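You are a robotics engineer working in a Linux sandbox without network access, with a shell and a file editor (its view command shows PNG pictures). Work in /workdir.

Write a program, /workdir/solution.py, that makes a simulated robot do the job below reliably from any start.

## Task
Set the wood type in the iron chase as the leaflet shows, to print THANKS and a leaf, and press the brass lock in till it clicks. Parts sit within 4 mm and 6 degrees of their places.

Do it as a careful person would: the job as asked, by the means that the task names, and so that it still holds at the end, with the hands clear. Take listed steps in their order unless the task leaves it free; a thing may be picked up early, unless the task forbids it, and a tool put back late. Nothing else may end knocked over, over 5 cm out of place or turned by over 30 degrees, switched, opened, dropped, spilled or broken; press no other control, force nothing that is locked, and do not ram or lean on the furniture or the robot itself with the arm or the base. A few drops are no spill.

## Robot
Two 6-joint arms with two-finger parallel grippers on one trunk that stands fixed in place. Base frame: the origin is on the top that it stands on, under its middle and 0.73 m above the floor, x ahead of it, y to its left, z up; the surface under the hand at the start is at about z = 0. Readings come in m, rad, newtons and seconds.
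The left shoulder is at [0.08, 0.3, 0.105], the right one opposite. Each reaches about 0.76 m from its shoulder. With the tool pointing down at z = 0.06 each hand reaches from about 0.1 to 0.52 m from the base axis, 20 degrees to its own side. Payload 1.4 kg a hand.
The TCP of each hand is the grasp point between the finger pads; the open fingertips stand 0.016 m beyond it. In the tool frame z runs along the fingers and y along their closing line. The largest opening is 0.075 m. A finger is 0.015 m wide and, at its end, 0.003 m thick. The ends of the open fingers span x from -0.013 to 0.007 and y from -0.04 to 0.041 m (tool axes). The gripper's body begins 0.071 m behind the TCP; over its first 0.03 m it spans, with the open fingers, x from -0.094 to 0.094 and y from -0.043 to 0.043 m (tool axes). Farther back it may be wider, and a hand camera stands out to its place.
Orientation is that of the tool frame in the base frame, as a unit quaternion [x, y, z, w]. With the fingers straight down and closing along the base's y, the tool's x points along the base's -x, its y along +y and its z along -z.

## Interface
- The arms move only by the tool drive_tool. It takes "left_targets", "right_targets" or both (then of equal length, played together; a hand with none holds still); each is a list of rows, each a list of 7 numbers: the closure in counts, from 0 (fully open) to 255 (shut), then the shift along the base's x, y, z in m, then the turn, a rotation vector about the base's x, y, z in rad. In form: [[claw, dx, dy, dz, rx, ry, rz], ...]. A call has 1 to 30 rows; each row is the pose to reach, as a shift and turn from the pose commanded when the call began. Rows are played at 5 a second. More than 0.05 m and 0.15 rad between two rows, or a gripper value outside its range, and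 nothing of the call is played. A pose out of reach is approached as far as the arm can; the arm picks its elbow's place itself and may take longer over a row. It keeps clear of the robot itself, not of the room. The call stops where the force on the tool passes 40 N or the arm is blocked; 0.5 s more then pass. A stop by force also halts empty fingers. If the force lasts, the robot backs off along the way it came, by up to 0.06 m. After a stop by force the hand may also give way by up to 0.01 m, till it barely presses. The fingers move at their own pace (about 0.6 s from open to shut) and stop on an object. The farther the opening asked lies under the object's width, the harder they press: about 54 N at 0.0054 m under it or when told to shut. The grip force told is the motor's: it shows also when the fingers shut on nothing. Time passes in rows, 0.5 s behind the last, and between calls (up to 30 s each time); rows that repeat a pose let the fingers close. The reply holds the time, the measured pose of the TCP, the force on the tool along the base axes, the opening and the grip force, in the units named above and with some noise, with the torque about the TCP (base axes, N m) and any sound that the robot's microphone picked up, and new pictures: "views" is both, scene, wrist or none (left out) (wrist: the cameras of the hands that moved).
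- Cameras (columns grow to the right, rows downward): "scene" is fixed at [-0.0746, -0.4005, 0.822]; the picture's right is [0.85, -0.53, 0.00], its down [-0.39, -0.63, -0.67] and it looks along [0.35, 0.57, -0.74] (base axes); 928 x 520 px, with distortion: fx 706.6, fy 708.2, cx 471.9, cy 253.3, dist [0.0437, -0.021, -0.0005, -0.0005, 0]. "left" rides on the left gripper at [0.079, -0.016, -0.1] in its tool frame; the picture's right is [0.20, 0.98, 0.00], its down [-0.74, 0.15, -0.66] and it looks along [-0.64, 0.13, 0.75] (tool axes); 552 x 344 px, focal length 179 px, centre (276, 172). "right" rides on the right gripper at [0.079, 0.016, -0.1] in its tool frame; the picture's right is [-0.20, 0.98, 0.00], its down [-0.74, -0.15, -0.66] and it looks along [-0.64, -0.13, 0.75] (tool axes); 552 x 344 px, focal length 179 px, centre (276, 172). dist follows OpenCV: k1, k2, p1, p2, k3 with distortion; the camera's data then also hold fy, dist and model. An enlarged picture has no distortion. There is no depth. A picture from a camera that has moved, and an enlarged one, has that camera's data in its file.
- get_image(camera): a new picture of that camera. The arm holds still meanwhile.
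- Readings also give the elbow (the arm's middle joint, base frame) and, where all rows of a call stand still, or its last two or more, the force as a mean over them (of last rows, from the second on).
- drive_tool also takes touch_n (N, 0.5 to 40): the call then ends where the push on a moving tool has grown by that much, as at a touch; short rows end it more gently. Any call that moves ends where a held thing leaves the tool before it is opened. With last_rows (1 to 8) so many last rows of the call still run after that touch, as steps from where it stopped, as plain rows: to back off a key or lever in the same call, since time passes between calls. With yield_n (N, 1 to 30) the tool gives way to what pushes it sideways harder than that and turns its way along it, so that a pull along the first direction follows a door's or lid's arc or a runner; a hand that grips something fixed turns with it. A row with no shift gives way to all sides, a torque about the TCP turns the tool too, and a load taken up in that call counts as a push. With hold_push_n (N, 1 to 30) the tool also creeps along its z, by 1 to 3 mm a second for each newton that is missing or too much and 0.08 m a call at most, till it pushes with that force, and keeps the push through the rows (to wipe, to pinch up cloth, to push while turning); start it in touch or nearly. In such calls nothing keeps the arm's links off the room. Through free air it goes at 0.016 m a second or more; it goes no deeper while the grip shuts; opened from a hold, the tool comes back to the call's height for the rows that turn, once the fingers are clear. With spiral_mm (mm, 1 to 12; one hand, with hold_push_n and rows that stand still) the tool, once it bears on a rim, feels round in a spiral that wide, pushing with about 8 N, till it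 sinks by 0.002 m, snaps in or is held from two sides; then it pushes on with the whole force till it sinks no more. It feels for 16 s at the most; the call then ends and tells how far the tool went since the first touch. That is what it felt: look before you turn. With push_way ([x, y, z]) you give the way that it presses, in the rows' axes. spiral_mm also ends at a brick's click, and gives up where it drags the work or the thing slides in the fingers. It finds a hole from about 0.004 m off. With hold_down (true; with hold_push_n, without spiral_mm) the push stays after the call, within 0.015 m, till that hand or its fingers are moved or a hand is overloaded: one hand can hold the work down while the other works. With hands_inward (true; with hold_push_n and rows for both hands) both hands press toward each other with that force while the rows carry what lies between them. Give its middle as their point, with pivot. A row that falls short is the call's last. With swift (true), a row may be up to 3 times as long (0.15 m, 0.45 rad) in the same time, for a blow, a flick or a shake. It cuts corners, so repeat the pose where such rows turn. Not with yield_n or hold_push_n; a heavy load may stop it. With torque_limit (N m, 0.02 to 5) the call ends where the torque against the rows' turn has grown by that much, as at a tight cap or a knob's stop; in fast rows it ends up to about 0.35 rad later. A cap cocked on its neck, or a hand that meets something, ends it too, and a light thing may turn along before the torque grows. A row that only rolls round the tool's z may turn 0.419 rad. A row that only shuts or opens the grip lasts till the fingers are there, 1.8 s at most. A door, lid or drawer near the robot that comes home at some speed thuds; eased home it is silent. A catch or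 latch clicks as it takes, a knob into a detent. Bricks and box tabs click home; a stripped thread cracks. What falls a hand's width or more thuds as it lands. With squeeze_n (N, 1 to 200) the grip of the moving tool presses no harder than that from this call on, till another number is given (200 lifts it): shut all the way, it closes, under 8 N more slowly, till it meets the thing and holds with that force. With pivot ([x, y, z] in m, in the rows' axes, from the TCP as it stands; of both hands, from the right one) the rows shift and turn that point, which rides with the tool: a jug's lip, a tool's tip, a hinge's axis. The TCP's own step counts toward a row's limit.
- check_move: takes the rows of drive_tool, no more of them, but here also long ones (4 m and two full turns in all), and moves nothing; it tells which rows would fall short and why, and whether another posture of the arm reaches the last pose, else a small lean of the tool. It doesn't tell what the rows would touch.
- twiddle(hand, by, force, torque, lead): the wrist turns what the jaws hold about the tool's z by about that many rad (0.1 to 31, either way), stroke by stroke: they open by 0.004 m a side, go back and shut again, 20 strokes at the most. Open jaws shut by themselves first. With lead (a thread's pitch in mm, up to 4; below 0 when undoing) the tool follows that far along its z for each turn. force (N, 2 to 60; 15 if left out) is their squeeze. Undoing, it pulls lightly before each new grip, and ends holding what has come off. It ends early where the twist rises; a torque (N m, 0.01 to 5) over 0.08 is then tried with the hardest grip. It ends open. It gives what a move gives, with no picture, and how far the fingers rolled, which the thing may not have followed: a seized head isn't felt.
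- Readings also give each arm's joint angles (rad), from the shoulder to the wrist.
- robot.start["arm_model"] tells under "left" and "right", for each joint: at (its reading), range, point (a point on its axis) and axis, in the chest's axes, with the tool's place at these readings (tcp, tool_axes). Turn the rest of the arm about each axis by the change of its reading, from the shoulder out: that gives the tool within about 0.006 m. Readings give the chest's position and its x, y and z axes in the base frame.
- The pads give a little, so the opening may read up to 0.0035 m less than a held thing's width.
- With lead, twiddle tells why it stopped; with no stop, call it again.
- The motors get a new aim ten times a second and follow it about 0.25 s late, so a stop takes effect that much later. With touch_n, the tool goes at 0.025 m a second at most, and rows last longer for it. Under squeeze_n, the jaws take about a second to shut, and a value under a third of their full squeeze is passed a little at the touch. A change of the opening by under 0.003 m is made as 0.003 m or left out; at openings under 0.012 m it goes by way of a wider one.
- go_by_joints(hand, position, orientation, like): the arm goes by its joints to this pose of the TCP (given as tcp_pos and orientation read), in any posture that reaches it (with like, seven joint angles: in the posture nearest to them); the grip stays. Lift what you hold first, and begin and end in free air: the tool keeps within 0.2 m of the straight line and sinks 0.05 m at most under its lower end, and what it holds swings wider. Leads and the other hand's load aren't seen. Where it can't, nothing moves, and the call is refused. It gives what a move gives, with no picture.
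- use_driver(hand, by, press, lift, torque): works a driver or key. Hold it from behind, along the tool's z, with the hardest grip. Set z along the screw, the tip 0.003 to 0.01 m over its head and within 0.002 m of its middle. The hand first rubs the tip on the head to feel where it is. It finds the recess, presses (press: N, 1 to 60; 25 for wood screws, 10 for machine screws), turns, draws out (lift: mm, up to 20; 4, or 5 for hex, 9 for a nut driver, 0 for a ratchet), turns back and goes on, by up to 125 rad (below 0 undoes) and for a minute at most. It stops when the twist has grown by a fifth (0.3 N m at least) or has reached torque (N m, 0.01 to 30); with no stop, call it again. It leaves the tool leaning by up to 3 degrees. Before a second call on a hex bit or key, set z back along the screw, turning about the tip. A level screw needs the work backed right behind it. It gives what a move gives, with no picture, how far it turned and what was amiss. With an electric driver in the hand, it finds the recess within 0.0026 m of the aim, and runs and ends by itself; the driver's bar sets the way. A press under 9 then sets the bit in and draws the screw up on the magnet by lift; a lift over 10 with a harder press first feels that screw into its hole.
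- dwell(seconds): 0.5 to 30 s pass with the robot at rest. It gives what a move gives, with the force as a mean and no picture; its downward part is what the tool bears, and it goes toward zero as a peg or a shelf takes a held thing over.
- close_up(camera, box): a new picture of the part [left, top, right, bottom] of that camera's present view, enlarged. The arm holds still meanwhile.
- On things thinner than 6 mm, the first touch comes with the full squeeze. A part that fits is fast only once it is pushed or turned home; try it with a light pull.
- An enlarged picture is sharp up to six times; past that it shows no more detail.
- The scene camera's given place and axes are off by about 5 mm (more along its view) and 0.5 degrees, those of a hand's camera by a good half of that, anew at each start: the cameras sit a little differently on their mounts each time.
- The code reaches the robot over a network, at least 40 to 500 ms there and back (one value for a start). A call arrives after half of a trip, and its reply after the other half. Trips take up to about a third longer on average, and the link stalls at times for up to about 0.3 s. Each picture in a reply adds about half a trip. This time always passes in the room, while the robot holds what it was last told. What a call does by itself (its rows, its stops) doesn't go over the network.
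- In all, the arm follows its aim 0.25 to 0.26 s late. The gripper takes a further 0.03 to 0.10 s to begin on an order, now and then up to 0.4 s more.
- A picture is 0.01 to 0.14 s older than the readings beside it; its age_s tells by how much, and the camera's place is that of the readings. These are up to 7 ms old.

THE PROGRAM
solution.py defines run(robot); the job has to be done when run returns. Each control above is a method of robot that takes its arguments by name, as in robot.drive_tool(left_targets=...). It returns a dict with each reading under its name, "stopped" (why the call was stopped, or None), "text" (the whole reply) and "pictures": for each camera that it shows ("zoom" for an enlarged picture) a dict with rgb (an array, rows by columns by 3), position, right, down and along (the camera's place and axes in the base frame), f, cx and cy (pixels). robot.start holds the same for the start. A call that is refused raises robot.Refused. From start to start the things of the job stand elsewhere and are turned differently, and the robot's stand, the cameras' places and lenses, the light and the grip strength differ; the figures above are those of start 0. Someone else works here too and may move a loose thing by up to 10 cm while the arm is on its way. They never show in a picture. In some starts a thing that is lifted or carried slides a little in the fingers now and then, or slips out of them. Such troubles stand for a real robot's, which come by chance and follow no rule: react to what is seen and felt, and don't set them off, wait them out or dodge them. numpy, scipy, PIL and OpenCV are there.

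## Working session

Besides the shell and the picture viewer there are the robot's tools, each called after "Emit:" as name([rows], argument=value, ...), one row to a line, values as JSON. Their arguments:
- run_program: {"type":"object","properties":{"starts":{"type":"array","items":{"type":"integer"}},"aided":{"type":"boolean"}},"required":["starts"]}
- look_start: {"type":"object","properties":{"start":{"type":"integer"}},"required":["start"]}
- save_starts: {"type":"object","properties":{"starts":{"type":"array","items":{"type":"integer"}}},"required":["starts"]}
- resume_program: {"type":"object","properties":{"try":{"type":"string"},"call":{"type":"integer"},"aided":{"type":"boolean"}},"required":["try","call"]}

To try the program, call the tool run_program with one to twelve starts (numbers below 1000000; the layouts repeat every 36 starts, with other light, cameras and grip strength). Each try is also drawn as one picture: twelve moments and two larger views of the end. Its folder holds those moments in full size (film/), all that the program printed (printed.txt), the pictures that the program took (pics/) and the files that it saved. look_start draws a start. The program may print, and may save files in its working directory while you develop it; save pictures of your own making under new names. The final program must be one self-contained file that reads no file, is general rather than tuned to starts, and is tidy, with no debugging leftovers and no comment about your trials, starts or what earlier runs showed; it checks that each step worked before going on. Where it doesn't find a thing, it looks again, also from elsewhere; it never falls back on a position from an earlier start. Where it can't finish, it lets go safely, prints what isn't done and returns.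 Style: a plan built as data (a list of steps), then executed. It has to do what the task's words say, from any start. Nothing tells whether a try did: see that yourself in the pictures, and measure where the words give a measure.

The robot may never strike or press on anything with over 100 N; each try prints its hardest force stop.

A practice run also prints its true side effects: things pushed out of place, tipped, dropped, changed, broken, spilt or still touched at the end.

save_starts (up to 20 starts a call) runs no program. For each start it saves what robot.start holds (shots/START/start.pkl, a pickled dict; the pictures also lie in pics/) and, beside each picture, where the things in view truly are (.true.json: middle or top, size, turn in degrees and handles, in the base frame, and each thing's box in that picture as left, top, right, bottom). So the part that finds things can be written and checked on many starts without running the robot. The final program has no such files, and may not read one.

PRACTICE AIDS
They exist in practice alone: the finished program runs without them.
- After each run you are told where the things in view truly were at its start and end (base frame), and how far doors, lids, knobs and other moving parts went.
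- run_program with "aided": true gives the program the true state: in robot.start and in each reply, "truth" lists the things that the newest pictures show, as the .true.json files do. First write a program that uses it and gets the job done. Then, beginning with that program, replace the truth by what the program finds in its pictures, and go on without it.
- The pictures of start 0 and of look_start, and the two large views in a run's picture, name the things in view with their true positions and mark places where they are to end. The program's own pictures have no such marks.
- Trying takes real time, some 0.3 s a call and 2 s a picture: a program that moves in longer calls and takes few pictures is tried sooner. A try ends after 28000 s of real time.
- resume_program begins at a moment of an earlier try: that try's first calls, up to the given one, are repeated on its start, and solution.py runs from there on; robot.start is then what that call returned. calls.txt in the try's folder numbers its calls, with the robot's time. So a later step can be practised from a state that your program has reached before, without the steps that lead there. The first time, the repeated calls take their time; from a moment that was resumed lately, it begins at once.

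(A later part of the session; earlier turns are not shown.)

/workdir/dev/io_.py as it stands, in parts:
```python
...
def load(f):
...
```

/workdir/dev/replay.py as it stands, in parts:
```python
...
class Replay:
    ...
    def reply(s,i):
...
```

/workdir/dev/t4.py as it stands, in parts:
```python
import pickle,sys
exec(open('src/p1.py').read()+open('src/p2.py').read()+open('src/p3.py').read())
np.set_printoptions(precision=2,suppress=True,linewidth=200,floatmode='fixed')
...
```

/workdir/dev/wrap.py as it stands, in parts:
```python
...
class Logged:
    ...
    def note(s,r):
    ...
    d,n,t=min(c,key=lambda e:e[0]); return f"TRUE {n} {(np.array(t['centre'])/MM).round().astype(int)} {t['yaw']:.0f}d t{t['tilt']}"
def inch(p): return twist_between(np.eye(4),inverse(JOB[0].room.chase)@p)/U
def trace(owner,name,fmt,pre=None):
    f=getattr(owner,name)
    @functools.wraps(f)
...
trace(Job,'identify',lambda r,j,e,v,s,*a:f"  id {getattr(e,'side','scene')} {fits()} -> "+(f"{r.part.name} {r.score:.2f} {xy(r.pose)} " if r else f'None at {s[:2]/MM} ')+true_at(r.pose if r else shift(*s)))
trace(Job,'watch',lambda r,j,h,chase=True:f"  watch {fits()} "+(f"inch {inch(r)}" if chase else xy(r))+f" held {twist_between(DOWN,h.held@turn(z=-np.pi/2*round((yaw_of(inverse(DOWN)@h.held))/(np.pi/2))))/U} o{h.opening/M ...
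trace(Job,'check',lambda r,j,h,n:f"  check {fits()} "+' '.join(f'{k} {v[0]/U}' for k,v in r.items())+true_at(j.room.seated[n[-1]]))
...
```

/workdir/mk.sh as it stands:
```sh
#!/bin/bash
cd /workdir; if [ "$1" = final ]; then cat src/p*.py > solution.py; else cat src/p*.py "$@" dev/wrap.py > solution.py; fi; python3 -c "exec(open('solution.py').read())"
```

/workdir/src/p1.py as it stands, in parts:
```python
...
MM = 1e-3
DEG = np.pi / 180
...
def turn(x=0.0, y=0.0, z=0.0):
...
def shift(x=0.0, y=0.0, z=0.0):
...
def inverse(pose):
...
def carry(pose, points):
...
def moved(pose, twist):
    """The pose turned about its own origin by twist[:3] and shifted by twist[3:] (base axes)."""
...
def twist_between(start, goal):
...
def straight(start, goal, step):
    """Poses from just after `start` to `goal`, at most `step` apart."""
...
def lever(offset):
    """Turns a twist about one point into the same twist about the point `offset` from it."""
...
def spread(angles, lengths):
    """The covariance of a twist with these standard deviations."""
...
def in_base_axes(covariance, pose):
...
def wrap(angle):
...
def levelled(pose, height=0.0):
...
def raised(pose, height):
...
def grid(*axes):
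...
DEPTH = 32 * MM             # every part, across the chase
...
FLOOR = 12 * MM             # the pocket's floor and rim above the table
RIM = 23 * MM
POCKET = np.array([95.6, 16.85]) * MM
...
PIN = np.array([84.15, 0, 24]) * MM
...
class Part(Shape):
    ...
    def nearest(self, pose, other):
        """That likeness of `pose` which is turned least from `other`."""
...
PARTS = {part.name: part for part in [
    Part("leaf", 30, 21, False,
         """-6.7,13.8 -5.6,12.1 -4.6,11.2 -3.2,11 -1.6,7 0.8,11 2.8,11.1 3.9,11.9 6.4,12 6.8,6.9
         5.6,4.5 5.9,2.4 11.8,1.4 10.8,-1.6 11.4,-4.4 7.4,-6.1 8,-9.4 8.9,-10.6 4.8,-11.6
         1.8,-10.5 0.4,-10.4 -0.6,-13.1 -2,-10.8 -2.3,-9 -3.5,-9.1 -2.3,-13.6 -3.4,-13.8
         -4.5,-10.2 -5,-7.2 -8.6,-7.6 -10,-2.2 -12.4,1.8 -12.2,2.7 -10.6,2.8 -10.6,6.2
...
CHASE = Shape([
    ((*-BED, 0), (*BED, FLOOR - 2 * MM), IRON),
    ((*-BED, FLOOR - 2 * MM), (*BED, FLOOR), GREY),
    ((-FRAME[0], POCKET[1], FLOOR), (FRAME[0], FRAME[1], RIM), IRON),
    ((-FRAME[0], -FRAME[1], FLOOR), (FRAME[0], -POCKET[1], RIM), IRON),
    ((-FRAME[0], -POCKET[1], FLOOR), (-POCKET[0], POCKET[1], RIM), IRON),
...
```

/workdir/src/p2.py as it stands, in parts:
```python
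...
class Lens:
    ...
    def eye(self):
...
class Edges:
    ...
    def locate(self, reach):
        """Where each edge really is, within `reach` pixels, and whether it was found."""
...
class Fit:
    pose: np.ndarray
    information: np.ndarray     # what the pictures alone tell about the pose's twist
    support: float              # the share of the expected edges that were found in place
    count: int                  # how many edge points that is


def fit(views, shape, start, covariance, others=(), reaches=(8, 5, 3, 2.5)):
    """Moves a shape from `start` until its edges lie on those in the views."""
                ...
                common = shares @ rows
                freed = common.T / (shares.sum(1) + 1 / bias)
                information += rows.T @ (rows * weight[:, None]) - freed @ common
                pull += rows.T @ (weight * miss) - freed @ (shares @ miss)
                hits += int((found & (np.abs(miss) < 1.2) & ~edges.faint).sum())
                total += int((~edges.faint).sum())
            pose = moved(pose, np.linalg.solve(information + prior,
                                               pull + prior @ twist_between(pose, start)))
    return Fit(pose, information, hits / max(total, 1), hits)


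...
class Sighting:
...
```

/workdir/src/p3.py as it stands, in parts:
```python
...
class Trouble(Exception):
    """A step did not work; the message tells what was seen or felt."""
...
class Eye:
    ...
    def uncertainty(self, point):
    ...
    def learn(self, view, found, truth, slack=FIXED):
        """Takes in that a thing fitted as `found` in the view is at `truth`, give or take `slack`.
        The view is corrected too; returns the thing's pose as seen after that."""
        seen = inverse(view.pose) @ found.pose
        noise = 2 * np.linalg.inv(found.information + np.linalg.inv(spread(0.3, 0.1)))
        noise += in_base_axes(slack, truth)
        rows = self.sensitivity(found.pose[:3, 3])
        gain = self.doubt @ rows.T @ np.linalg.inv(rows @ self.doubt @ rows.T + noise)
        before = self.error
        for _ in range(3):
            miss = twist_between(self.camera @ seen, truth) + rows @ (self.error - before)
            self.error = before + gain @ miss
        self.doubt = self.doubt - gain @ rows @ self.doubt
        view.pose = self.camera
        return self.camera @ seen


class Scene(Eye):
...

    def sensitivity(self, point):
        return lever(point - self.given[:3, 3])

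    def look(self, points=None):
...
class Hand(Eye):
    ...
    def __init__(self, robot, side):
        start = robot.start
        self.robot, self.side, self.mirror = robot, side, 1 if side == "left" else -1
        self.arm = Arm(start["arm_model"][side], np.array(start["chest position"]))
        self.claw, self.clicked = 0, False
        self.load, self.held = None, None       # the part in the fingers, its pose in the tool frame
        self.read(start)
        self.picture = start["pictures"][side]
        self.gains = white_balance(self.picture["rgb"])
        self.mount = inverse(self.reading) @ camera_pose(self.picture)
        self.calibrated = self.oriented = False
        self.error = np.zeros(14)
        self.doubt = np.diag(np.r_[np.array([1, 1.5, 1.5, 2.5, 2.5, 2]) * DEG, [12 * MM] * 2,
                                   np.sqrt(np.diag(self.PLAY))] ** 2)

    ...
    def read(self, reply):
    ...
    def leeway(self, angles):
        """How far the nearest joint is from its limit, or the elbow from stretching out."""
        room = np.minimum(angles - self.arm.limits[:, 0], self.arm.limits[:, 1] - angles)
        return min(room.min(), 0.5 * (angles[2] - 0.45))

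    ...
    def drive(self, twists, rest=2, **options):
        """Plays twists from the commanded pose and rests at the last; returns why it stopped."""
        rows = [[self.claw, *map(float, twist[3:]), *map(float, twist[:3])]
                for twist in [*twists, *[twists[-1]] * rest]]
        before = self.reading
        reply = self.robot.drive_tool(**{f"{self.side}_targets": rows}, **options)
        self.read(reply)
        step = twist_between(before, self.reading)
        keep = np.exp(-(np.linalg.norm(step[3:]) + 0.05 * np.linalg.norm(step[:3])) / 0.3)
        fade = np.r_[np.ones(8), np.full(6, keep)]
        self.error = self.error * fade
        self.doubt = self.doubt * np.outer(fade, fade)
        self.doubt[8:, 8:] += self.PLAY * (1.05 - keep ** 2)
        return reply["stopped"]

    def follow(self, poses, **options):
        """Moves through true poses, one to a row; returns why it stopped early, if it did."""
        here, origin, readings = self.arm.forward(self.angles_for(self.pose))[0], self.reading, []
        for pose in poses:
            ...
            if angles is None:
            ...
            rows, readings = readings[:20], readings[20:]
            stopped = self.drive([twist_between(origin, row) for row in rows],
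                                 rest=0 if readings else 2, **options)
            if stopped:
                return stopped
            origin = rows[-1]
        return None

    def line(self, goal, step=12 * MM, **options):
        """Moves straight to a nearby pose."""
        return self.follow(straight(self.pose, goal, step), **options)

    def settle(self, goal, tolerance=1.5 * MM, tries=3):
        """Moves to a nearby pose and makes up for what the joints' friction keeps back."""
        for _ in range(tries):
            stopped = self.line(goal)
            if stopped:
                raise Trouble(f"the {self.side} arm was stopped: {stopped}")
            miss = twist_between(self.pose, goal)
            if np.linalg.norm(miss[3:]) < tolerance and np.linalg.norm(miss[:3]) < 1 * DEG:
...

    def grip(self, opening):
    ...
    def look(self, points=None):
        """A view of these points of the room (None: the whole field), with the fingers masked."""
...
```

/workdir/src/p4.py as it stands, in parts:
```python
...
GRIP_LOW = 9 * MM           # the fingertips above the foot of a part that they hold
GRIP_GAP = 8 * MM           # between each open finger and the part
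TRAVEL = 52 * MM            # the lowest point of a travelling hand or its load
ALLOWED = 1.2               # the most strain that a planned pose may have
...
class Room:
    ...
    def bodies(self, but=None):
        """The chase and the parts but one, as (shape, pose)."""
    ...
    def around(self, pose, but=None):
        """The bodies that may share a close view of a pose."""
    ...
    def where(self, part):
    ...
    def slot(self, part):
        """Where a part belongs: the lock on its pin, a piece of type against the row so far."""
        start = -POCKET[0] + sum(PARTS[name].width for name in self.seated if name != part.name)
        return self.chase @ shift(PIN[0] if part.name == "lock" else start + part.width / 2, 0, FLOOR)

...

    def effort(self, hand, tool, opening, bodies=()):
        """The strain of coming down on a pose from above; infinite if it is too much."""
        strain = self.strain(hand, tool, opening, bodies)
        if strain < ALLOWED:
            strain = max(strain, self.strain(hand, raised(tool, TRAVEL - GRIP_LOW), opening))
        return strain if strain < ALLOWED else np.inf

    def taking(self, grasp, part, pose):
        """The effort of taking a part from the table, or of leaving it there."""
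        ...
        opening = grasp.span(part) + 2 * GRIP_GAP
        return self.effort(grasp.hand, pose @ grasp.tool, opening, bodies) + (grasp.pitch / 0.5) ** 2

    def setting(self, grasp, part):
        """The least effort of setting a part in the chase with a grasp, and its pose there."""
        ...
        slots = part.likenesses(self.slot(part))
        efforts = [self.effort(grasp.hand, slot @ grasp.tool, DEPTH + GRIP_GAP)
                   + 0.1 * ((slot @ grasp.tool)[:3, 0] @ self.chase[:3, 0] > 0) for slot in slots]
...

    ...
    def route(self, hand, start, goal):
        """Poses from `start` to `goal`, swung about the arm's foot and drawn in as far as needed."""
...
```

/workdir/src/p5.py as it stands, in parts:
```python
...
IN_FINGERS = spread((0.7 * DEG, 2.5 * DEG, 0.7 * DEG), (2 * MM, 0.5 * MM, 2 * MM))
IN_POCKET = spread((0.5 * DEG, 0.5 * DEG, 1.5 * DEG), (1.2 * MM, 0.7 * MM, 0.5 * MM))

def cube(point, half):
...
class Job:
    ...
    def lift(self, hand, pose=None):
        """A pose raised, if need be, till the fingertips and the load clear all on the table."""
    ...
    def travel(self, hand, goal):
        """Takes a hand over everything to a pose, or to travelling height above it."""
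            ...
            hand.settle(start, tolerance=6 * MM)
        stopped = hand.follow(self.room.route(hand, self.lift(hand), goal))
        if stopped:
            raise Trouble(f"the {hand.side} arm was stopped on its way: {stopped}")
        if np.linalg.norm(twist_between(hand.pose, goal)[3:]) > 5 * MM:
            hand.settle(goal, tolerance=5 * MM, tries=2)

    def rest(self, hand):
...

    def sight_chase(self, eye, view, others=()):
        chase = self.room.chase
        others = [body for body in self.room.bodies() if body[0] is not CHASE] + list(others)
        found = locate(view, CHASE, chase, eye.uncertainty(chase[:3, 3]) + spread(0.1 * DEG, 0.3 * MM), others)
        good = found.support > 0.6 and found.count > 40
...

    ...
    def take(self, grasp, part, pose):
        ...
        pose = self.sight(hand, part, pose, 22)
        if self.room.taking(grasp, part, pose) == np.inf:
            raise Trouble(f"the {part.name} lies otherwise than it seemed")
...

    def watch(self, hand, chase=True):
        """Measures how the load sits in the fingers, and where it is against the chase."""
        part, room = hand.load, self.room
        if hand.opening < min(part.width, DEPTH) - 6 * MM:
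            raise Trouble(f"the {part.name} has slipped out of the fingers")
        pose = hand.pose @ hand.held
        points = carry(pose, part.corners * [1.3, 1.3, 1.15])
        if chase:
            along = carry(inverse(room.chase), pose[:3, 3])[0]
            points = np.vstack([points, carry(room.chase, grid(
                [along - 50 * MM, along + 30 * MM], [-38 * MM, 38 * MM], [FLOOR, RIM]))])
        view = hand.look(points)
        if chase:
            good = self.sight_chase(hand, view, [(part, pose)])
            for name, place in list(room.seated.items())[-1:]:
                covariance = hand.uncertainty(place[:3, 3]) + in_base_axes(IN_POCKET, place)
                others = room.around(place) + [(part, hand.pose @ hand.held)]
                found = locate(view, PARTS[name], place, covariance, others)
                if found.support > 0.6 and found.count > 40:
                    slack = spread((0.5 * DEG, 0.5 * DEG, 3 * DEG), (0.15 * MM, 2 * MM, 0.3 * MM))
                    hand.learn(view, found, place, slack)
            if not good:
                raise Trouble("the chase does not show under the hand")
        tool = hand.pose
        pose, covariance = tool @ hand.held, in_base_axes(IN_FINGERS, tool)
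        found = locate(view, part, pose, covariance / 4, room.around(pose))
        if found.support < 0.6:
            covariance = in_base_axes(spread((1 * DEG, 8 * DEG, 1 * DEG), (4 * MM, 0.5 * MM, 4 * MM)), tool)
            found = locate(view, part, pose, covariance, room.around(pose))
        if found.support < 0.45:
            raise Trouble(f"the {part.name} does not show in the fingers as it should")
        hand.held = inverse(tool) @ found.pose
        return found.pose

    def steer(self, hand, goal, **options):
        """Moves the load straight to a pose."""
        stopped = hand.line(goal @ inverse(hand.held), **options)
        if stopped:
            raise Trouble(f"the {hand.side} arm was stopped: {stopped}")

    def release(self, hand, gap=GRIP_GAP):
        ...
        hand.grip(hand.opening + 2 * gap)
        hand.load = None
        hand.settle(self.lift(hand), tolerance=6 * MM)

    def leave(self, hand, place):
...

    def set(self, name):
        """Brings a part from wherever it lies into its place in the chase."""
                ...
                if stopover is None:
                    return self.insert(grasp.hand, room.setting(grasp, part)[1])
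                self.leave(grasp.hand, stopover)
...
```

```bash
cd /workdir
python3 - <<'EOF'
s=open('src/p2.py').read()
s=s.replace("    count: int                  # how many edge points that is\n","    count: int                  # how many edge points that is\n    middle: np.ndarray          # the middle of those edges\n")
s=s.replace("    return Fit(pose, information, hits / max(total, 1), hits)","""    local = np.vstack([np.zeros(3)] + [edges.local[found] for edges, _, found in marks])
    return Fit(pose, information, hits / max(total, 1), hits, carry(pose, local.mean(0)))""")
open('src/p2.py','w').write(s)
s=open('src/p3.py').read()
s=s.replace("        noise += in_base_axes(slack, truth)\n","""        swing = lever(found.pose[:3, 3] - found.middle)
        noise += in_base_axes(slack, truth) + swing @ spread((0.4 * DEG, 0.4 * DEG, 0), 0) @ swing.T
""")
s=s.replace("0.5 * (angles[2] - 0.45))","0.5 * (angles[2] - 0.69))")
s=s.replace("self.doubt[8:, 8:] += self.PLAY * (1.05 - keep ** 2)","self.doubt[8:, 8:] += self.PLAY * (1 - keep ** 2) + spread(0.05 * DEG, 0.3 * MM)")
s=s.replace("""        self.read(start)
        self.picture""","""        self.read(start)
        self.command = self.reading
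        self.picture""")
s=s.replace("""        self.read(reply)
        step =""","""        self.read(reply)
        self.command = self.reading if reply["stopped"] else moved(self.command, twists[-1])
        step =""")
s=s.replace('''            stopped = self.line(goal)
            if stopped:
                raise Trouble(f"the {self.side} arm was stopped: {stopped}")
            miss''','''            self.line(goal)
            miss''')
s=s.replace('''        """Plays twists from the commanded pose and rests at the last; returns why it stopped."""''','''        """Plays twists from the commanded pose and rests at the last."""''')
s=s.replace('''        return reply["stopped"]

    def follow(self, poses, **options):
        """Moves through true poses, one to a row; returns why it stopped early, if it did."""''','''        if reply["stopped"] and not options:
            raise Trouble(f"the {self.side} arm {reply['stopped']}")

    def follow(self, poses):
        """Moves through true poses, one to a row."""''')
s=s.replace('''            stopped = self.drive([twist_between(origin, row) for row in rows],
                                 rest=0 if readings else 2, **options)
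            if stopped:
                return stopped
            origin = rows[-1]
        return None

    def line(self, goal, step=12 * MM, **options):
        """Moves straight to a nearby pose."""
        return self.follow(straight(self.pose, goal, step), **options)
''','''            self.drive([twist_between(origin, row) for row in rows], rest=0 if readings else 2)
            origin = rows[-1]

    def line(self, goal, step=12 * MM):
        """Moves straight to a nearby pose, or leans gently on what is in the way."""
        self.follow(straight(self.pose, goal, step))
        if np.linalg.norm(twist_between(self.reading, self.command)[3:]) > 30 * MM:
            self.relax()
            raise Trouble(f"something holds the {self.side} hand back")

    def relax(self):
        """Stops leaning on things: the command comes back to where the hand is."""
        self.drive([twist_between(self.command, pose)
                    for pose in straight(self.command, self.reading, 15 * MM)], rest=1)
''')
open('src/p3.py','w').write(s)

s=open('src/p4.py').read()
s=s.replace('''    def effort(self, hand, tool, opening, bodies=()):''','''    def effort(self, hand, tool, opening, bodies=(), allowed=ALLOWED):''')
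s=s.replace('''        if strain < ALLOWED:
            strain = max(strain, self.strain(hand, raised(tool, TRAVEL - GRIP_LOW), opening))
        return strain if strain < ALLOWED else np.inf''','''        if strain < allowed:
            strain = max(strain, self.strain(hand, raised(tool, TRAVEL - GRIP_LOW), opening))
        return strain if strain < allowed else np.inf''')
s=s.replace("def taking(self, grasp, part, pose):","def taking(self, grasp, part, pose, allowed=ALLOWED):")
s=s.replace("        return self.effort(grasp.hand, pose @ grasp.tool, opening, bodies) + (grasp.pitch / 0.5) ** 2","        return (self.effort(grasp.hand, pose @ grasp.tool, opening, bodies, allowed)\n                + (grasp.pitch / 0.5) ** 2)")
s=s.replace("def setting(self, grasp, part):","def setting(self, grasp, part, allowed=ALLOWED):")
s=s.replace("slot @ grasp.tool, DEPTH + GRIP_GAP)","slot @ grasp.tool, DEPTH + GRIP_GAP, allowed=allowed)")
open('src/p4.py','w').write(s)

s=open('src/p5.py').read()
s=s.replace('''        stopped = hand.follow(self.room.route(hand, self.lift(hand), goal))
        if stopped:
            raise Trouble(f"the {hand.side} arm was stopped on its way: {stopped}")
        if np.linalg.norm(twist_between(hand.pose, goal)[3:]) > 5 * MM:
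            hand.settle(goal, tolerance=5 * MM, tries=2)
''','''        hand.follow(self.room.route(hand, self.lift(hand), goal))
        if np.linalg.norm(twist_between(hand.pose, goal)[3:]) > 6 * MM:
            hand.settle(goal, tolerance=6 * MM, tries=2)
        hand.command = hand.reading
''')
s=s.replace("if self.room.taking(grasp, part, pose) == np.inf:","if self.room.taking(grasp, part, pose, 2 * ALLOWED) == np.inf:")
s=s.replace("room.setting(grasp, part)[1])","room.setting(grasp, part, np.inf)[1])")
a=s.index("    def watch(self"); b=s.index("    def set(self, name):")
s=s[:a]+'''    def watch(self, hand, chase=True):
        """Measures how the load sits in the fingers, and where it is against the chase."""
        part, room = hand.load, self.room
        if hand.opening < min(part.width, DEPTH) - 6 * MM:
            raise Trouble(f"the {part.name} has slipped out of the fingers")
        pose = hand.pose @ hand.held
        points = carry(pose, part.corners * [1.3, 1.3, 1.15])
        if chase:
            along = carry(inverse(room.chase), pose[:3, 3])[0] + np.array([-48, 34]) * MM
            points = np.vstack([points, carry(room.chase, grid(along, [-38 * MM, 38 * MM], [FLOOR, RIM]))])
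        view = hand.look(points)
        if chase:
            self.sight_row(hand, view)
        tool = hand.pose
        pose = tool @ hand.held
        others = room.around(pose)
        found = fit([view], part, pose, in_base_axes(IN_FINGERS / (100 if chase else 1), tool), others)
        if found.support < 0.75:
            slid = locate(view, part, pose, in_base_axes(SLID, tool), others)
            found = slid if slid.support > found.support + 0.12 else found
        if found.support < 0.4:
            raise Trouble(f"the {part.name} does not show in the fingers as it should")
        hand.held = inverse(tool) @ found.pose
        return found.pose

    def sight_row(self, hand, view):
        """Learns where a hand is from the chase and from the last type set in it."""
        room = self.room
        self.sight_chase(hand, view)
        for age, (name, place) in enumerate(list(room.seated.items())[:-3:-1]):
            covariance = hand.uncertainty(place[:3, 3]) + in_base_axes(IN_POCKET, place)
            found = locate(view, PARTS[name], place, covariance, room.around(place) + hand.bodies())
            if found.support > 0.7 and found.count > 40:
                slack = spread((0.5 * DEG, 0.5 * DEG, 3 * DEG), ((0.2 + age) * MM, 2 * MM, 0.3 * MM))
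                hand.learn(view, found, place, slack)
                return

    def release(self, hand, gap=GRIP_GAP):
        """Opens the fingers and draws them up and away from the part."""
        hand.relax()
        hand.grip(hand.opening + 2 * gap)
        hand.load = None
        hand.settle(self.lift(hand), tolerance=6 * MM)

    def leave(self, hand, place):
        """Stands the load on the table."""
        part = hand.load
        self.travel(hand, place @ inverse(hand.held))
        self.watch(hand, chase=False)
        hand.line(raised(place, 8 * MM) @ inverse(hand.held))
        hand.line(raised(hand.pose, -(hand.pose @ hand.held)[2, 3] - 10 * MM), step=3 * MM)
        pose = levelled(hand.pose @ hand.held)
        self.release(hand)
        self.room.note(Sighting(part, pose, 1.0))

    # -- setting --

    def miss(self, pose, goal):
        """The twist from a pose to a goal, in the chase's axes."""
        return (twist_between(pose, goal).reshape(2, 3) @ self.room.chase[:3, :3]).ravel()

    def nudge(self, hand, twist, step=3 * MM):
        """Moves the load by a twist in the chase's axes."""
        twist = (np.reshape(twist, (2, 3)) @ self.room.chase[:3, :3].T).ravel()
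        hand.line(moved(hand.pose @ hand.held, twist) @ inverse(hand.held), step)

    def line_up(self, hand, goal, along):
        """Brings the load by sight, in ever smaller steps down, to just above a place in the pocket,
        and within `along` of it along the row.  Returns its pose."""
        pose = self.watch(hand)
        for number, height in enumerate(np.array([18, 11, 7, 5, 4, 4, 4, 4]) * MM):
            miss = self.miss(pose, raised(goal, RIM - FLOOR + height))
            small = np.array([1.2 * DEG, 1.2 * DEG, 0.7 * DEG, along / 2, 0.2 * MM, 0])
            if number:
                miss = np.where(np.abs(miss) < small, 0, miss) * [1, 1, 1, 0.85, 0.85, 1]
                miss[5] = min(miss[5], 0) if miss[5] < 2.5 * MM else miss[5]
            self.nudge(hand, miss, step=6 * MM)
            pose = self.watch(hand)
            miss = np.abs(self.miss(pose, goal))
            if (miss[4] + miss[2] * hand.load.width / 2 < 0.6 * MM and miss[3] < along
                    and miss[:2].max() < 2 * DEG and pose[2, 3] < RIM + 7.5 * MM):
                break
        return pose

    def sink(self, hand, goal, along):
        """Lowers the load into the pocket; returns its pose, or None if it stays on the rim."""
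        pose = self.line_up(hand, goal, along)
        self.nudge(hand, self.miss(pose, raised(goal, RIM - FLOOR - 5 * MM)) * [0, 0, 0, 0, 0.7, 1], 2 * MM)
        for _ in range(4):
            pose = self.watch(hand)
            if pose[2, 3] < RIM - 2.5 * MM:
                return pose
            miss = self.miss(pose, goal)
            self.nudge(hand, np.r_[0, 0, miss[2], miss[3] * (abs(miss[3]) > along / 2), 1.3 * miss[4], -2 * MM], 1 * MM)
        hand.relax()
        self.nudge(hand, (0, 0, 0, 0, 0, 12 * MM))
        return None

    def insert(self, hand, slot):
        """Sets the load in the pocket a little off the row, slides it up to the row, and lets go."""
        part, room = hand.load, self.room
        locking = part.name == "lock"
        spare = PIN[0] - 3 * MM - carry(inverse(room.chase), slot[:3, 3])[0] - part.width / 2
        gap = -0.2 * MM if locking else min(9 * MM, spare / 2)
        entry = shift(*room.chase[:3, 0] * gap) @ slot
        self.travel(hand, entry @ inverse(hand.held))
        self.sight_row(hand, hand.look())
        for _ in range(4):
            pose = self.sink(hand, entry, 0.5 * MM if locking else gap / 2.5)
            if pose is not None:
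                break
        else:
            raise Trouble(f"the {part.name} stays on the chase's rim")
        if not locking:
            self.nudge(hand, (0, 0, 0, 0, 0, min(0, FLOOR + 5 * MM - pose[2, 3])))
            self.nudge(hand, (0, 0, 0, self.miss(pose, slot)[3] - 10 * MM, 0, 0), 2 * MM)
            self.watch(hand)
            hand.relax()
        self.nudge(hand, (0, 0, 0, 0, 0, FLOOR - 4 * MM - (hand.pose @ hand.held)[2, 3]))
        self.watch(hand)
        self.release(hand, 6 * MM)
        room.seated[part.name] = slot
        self.check(hand, list(room.seated)[-2:])

    def check(self, hand, names):
        """Measures parts in the chase; returns for each its twist to where it should be."""
        room, misses = self.room, {}
        self.sight_chase(hand, hand.look())
        points = [cube(room.seated[name][:3, 3] + [0, 0, 10 * MM], 40 * MM) for name in names]
        view = hand.look(np.vstack(points))
        self.sight_chase(hand, view)
        for name in names:
            pose = room.seated[name]
            covariance = in_base_axes(spread(2 * DEG, (2 * MM, 0.7 * MM, 2 * MM)), pose)
            found = locate(view, PARTS[name], pose, covariance, room.around(pose))
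            slot = PARTS[name].nearest(room.slot(PARTS[name]), pose)
            misses[name] = self.miss(found.pose, slot), found.support
            if found.support > 0.7:
                room.seated[name] = levelled(found.pose, FLOOR)
        return misses

'''+s[b:]
s=s.replace("IN_POCKET =","SLID = spread((1 * DEG, 7 * DEG, 1 * DEG), (3 * MM, 0.5 * MM, 3 * MM))\nIN_POCKET =")
s=s.replace('''    def sight_chase(self, eye, view, others=()):
        chase = self.room.chase
        others = [body for body in self.room.bodies() if body[0] is not CHASE] + list(others)
''','''    def sight_chase(self, eye, view):
        chase = self.room.chase
        others = self.room.bodies()[1:] + eye.bodies()
''')
s=s.replace('''        hand.load = None
        if hand.claw == 255:''','''        hand.load = None
        hand.relax()
        if hand.claw == 255:''')
open('src/p5.py','w').write(s)
s=open('src/p4.py').read()
s=s.replace('''        start = -POCKET[0] + sum(PARTS[name].width for name in self.seated if name != part.name)
''','''        before = itertools.takewhile(lambda name: name != part.name, self.seated)
        start = -POCKET[0] + sum(PARTS[name].width for name in before)
''')
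open('src/p4.py','w').write(s)
s=open('src/p3.py').read()
s=s.replace('''    def sensitivity(self, point):
        """How the error's''','''    def bodies(self):
        """The load, if there is one, as (shape, pose)."""
        return [(self.load, self.pose @ self.held)] if self.load else []

    def sensitivity(self, point):
        """How the error's''')
open('src/p3.py','w').write(s)
s=open('dev/wrap.py').read()
s=s.replace("def inch(p): return twist_between(np.eye(4),inverse(JOB[0].room.chase)@p)/U","""def inch(p):
    q=inverse(JOB[0].room.chase)@p
    return twist_between(np.eye(4),q@turn(z=np.pi*(q[0,0]<0)))/U""")
s=s.replace("""/U} o{h.opening/MM:.1f}")""","""/U} lag {twist_between(h.reading,h.command)[3:]/MM}")""")
open('dev/wrap.py','w').write(s)
EOF
./mk.sh
```

```text
(no output)
```

Emit:
run_program(starts=[0], aided=true)

```text
start 0: the program ran to its end; ended at 425 s after 333 calls; force stops 0; side effects: none; picture: runs/011_start0/film.png
truly, at the start (base frame, m): leaf block middle [0.288, 0.358, 0.012], turned -1.0 degrees; letter s block middle [0.245, -0.044, 0.012], turned 90.0 degrees; letter k block middle [0.233, 0.159, 0.012], turned 44.0 degrees; letter n block middle [0.433, 0.181, 0.012], turned 67.0 degrees; letter a block middle [0.228, 0.091, 0.012], turned 36.0 degrees; letter h block middle [0.376, -0.1, 0.012], turned -167.0 degrees; letter t block middle [0.426, 0.309, 0.012], turned 128.0 degrees; brass lock middle [0.255, 0.238, 0.011], turned -138.0 degrees; leaf pane middle [0.365, -0.307, 0.01], turned -165.0 degrees; leaf pane middle [0.48, -0.307, 0.01], turned 35.0 degrees; leaf pane middle [0.345, -0.235, 0.01], turned 91.0 degrees; leaf pane middle [0.479, -0.228, 0.01], turned 134.0 degrees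; iron chase middle [0.34, 0.11, 0.012], turned -90.0 degrees; large silicone mat middle [0.36, -0.49, 0.001], turned -90.0 degrees; leaf frame middle [0.36, -0.492, 0.006], turned -90.0 degrees; thanks type leaflet middle [0.57, 0.079, 0.133], turned -91.0 degrees
truly, at the end (base frame, m): leaf block middle [0.34, 0.19, 0.024], turned -90.0 degrees; letter s block middle [0.341, 0.165, 0.024], turned 90.0 degrees; letter k block middle [0.34, 0.144, 0.024], turned -90.0 degrees; letter n block middle [0.341, 0.121, 0.024], turned 90.0 degrees; letter a block middle [0.34, 0.096, 0.024], turned -90.0 degrees; letter h block middle [0.341, 0.072, 0.024], turned -90.0 degrees; letter t block middle [0.34, 0.05, 0.024], turned -91.0 degrees; brass lock middle [0.34, 0.027, 0.025], turned 90.0 degrees; leaf pane middle [0.25, -0.329, 0.01], turned 74.0 degrees; leaf pane middle [0.237, -0.241, 0.01], turned 89.0 degrees; leaf pane middle [0.365, -0.307, 0.01], turned -165.0 degrees; leaf pane middle [0.345, -0.235, 0.01], turned 91.0 degrees; iron chase middle [0.34, 0.11, 0.012], turned -90.0 degrees; large silicone mat middle [0.36, -0.49, 0.001], turned -90.0 degrees; leaf frame middle [0.36, -0.492, 0.006], turned -90.0 degrees; leaf pane middle [0.48, -0.307, 0.01], turned 35.0 degrees
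K: the K is no longer at [0.2 0.2]
```

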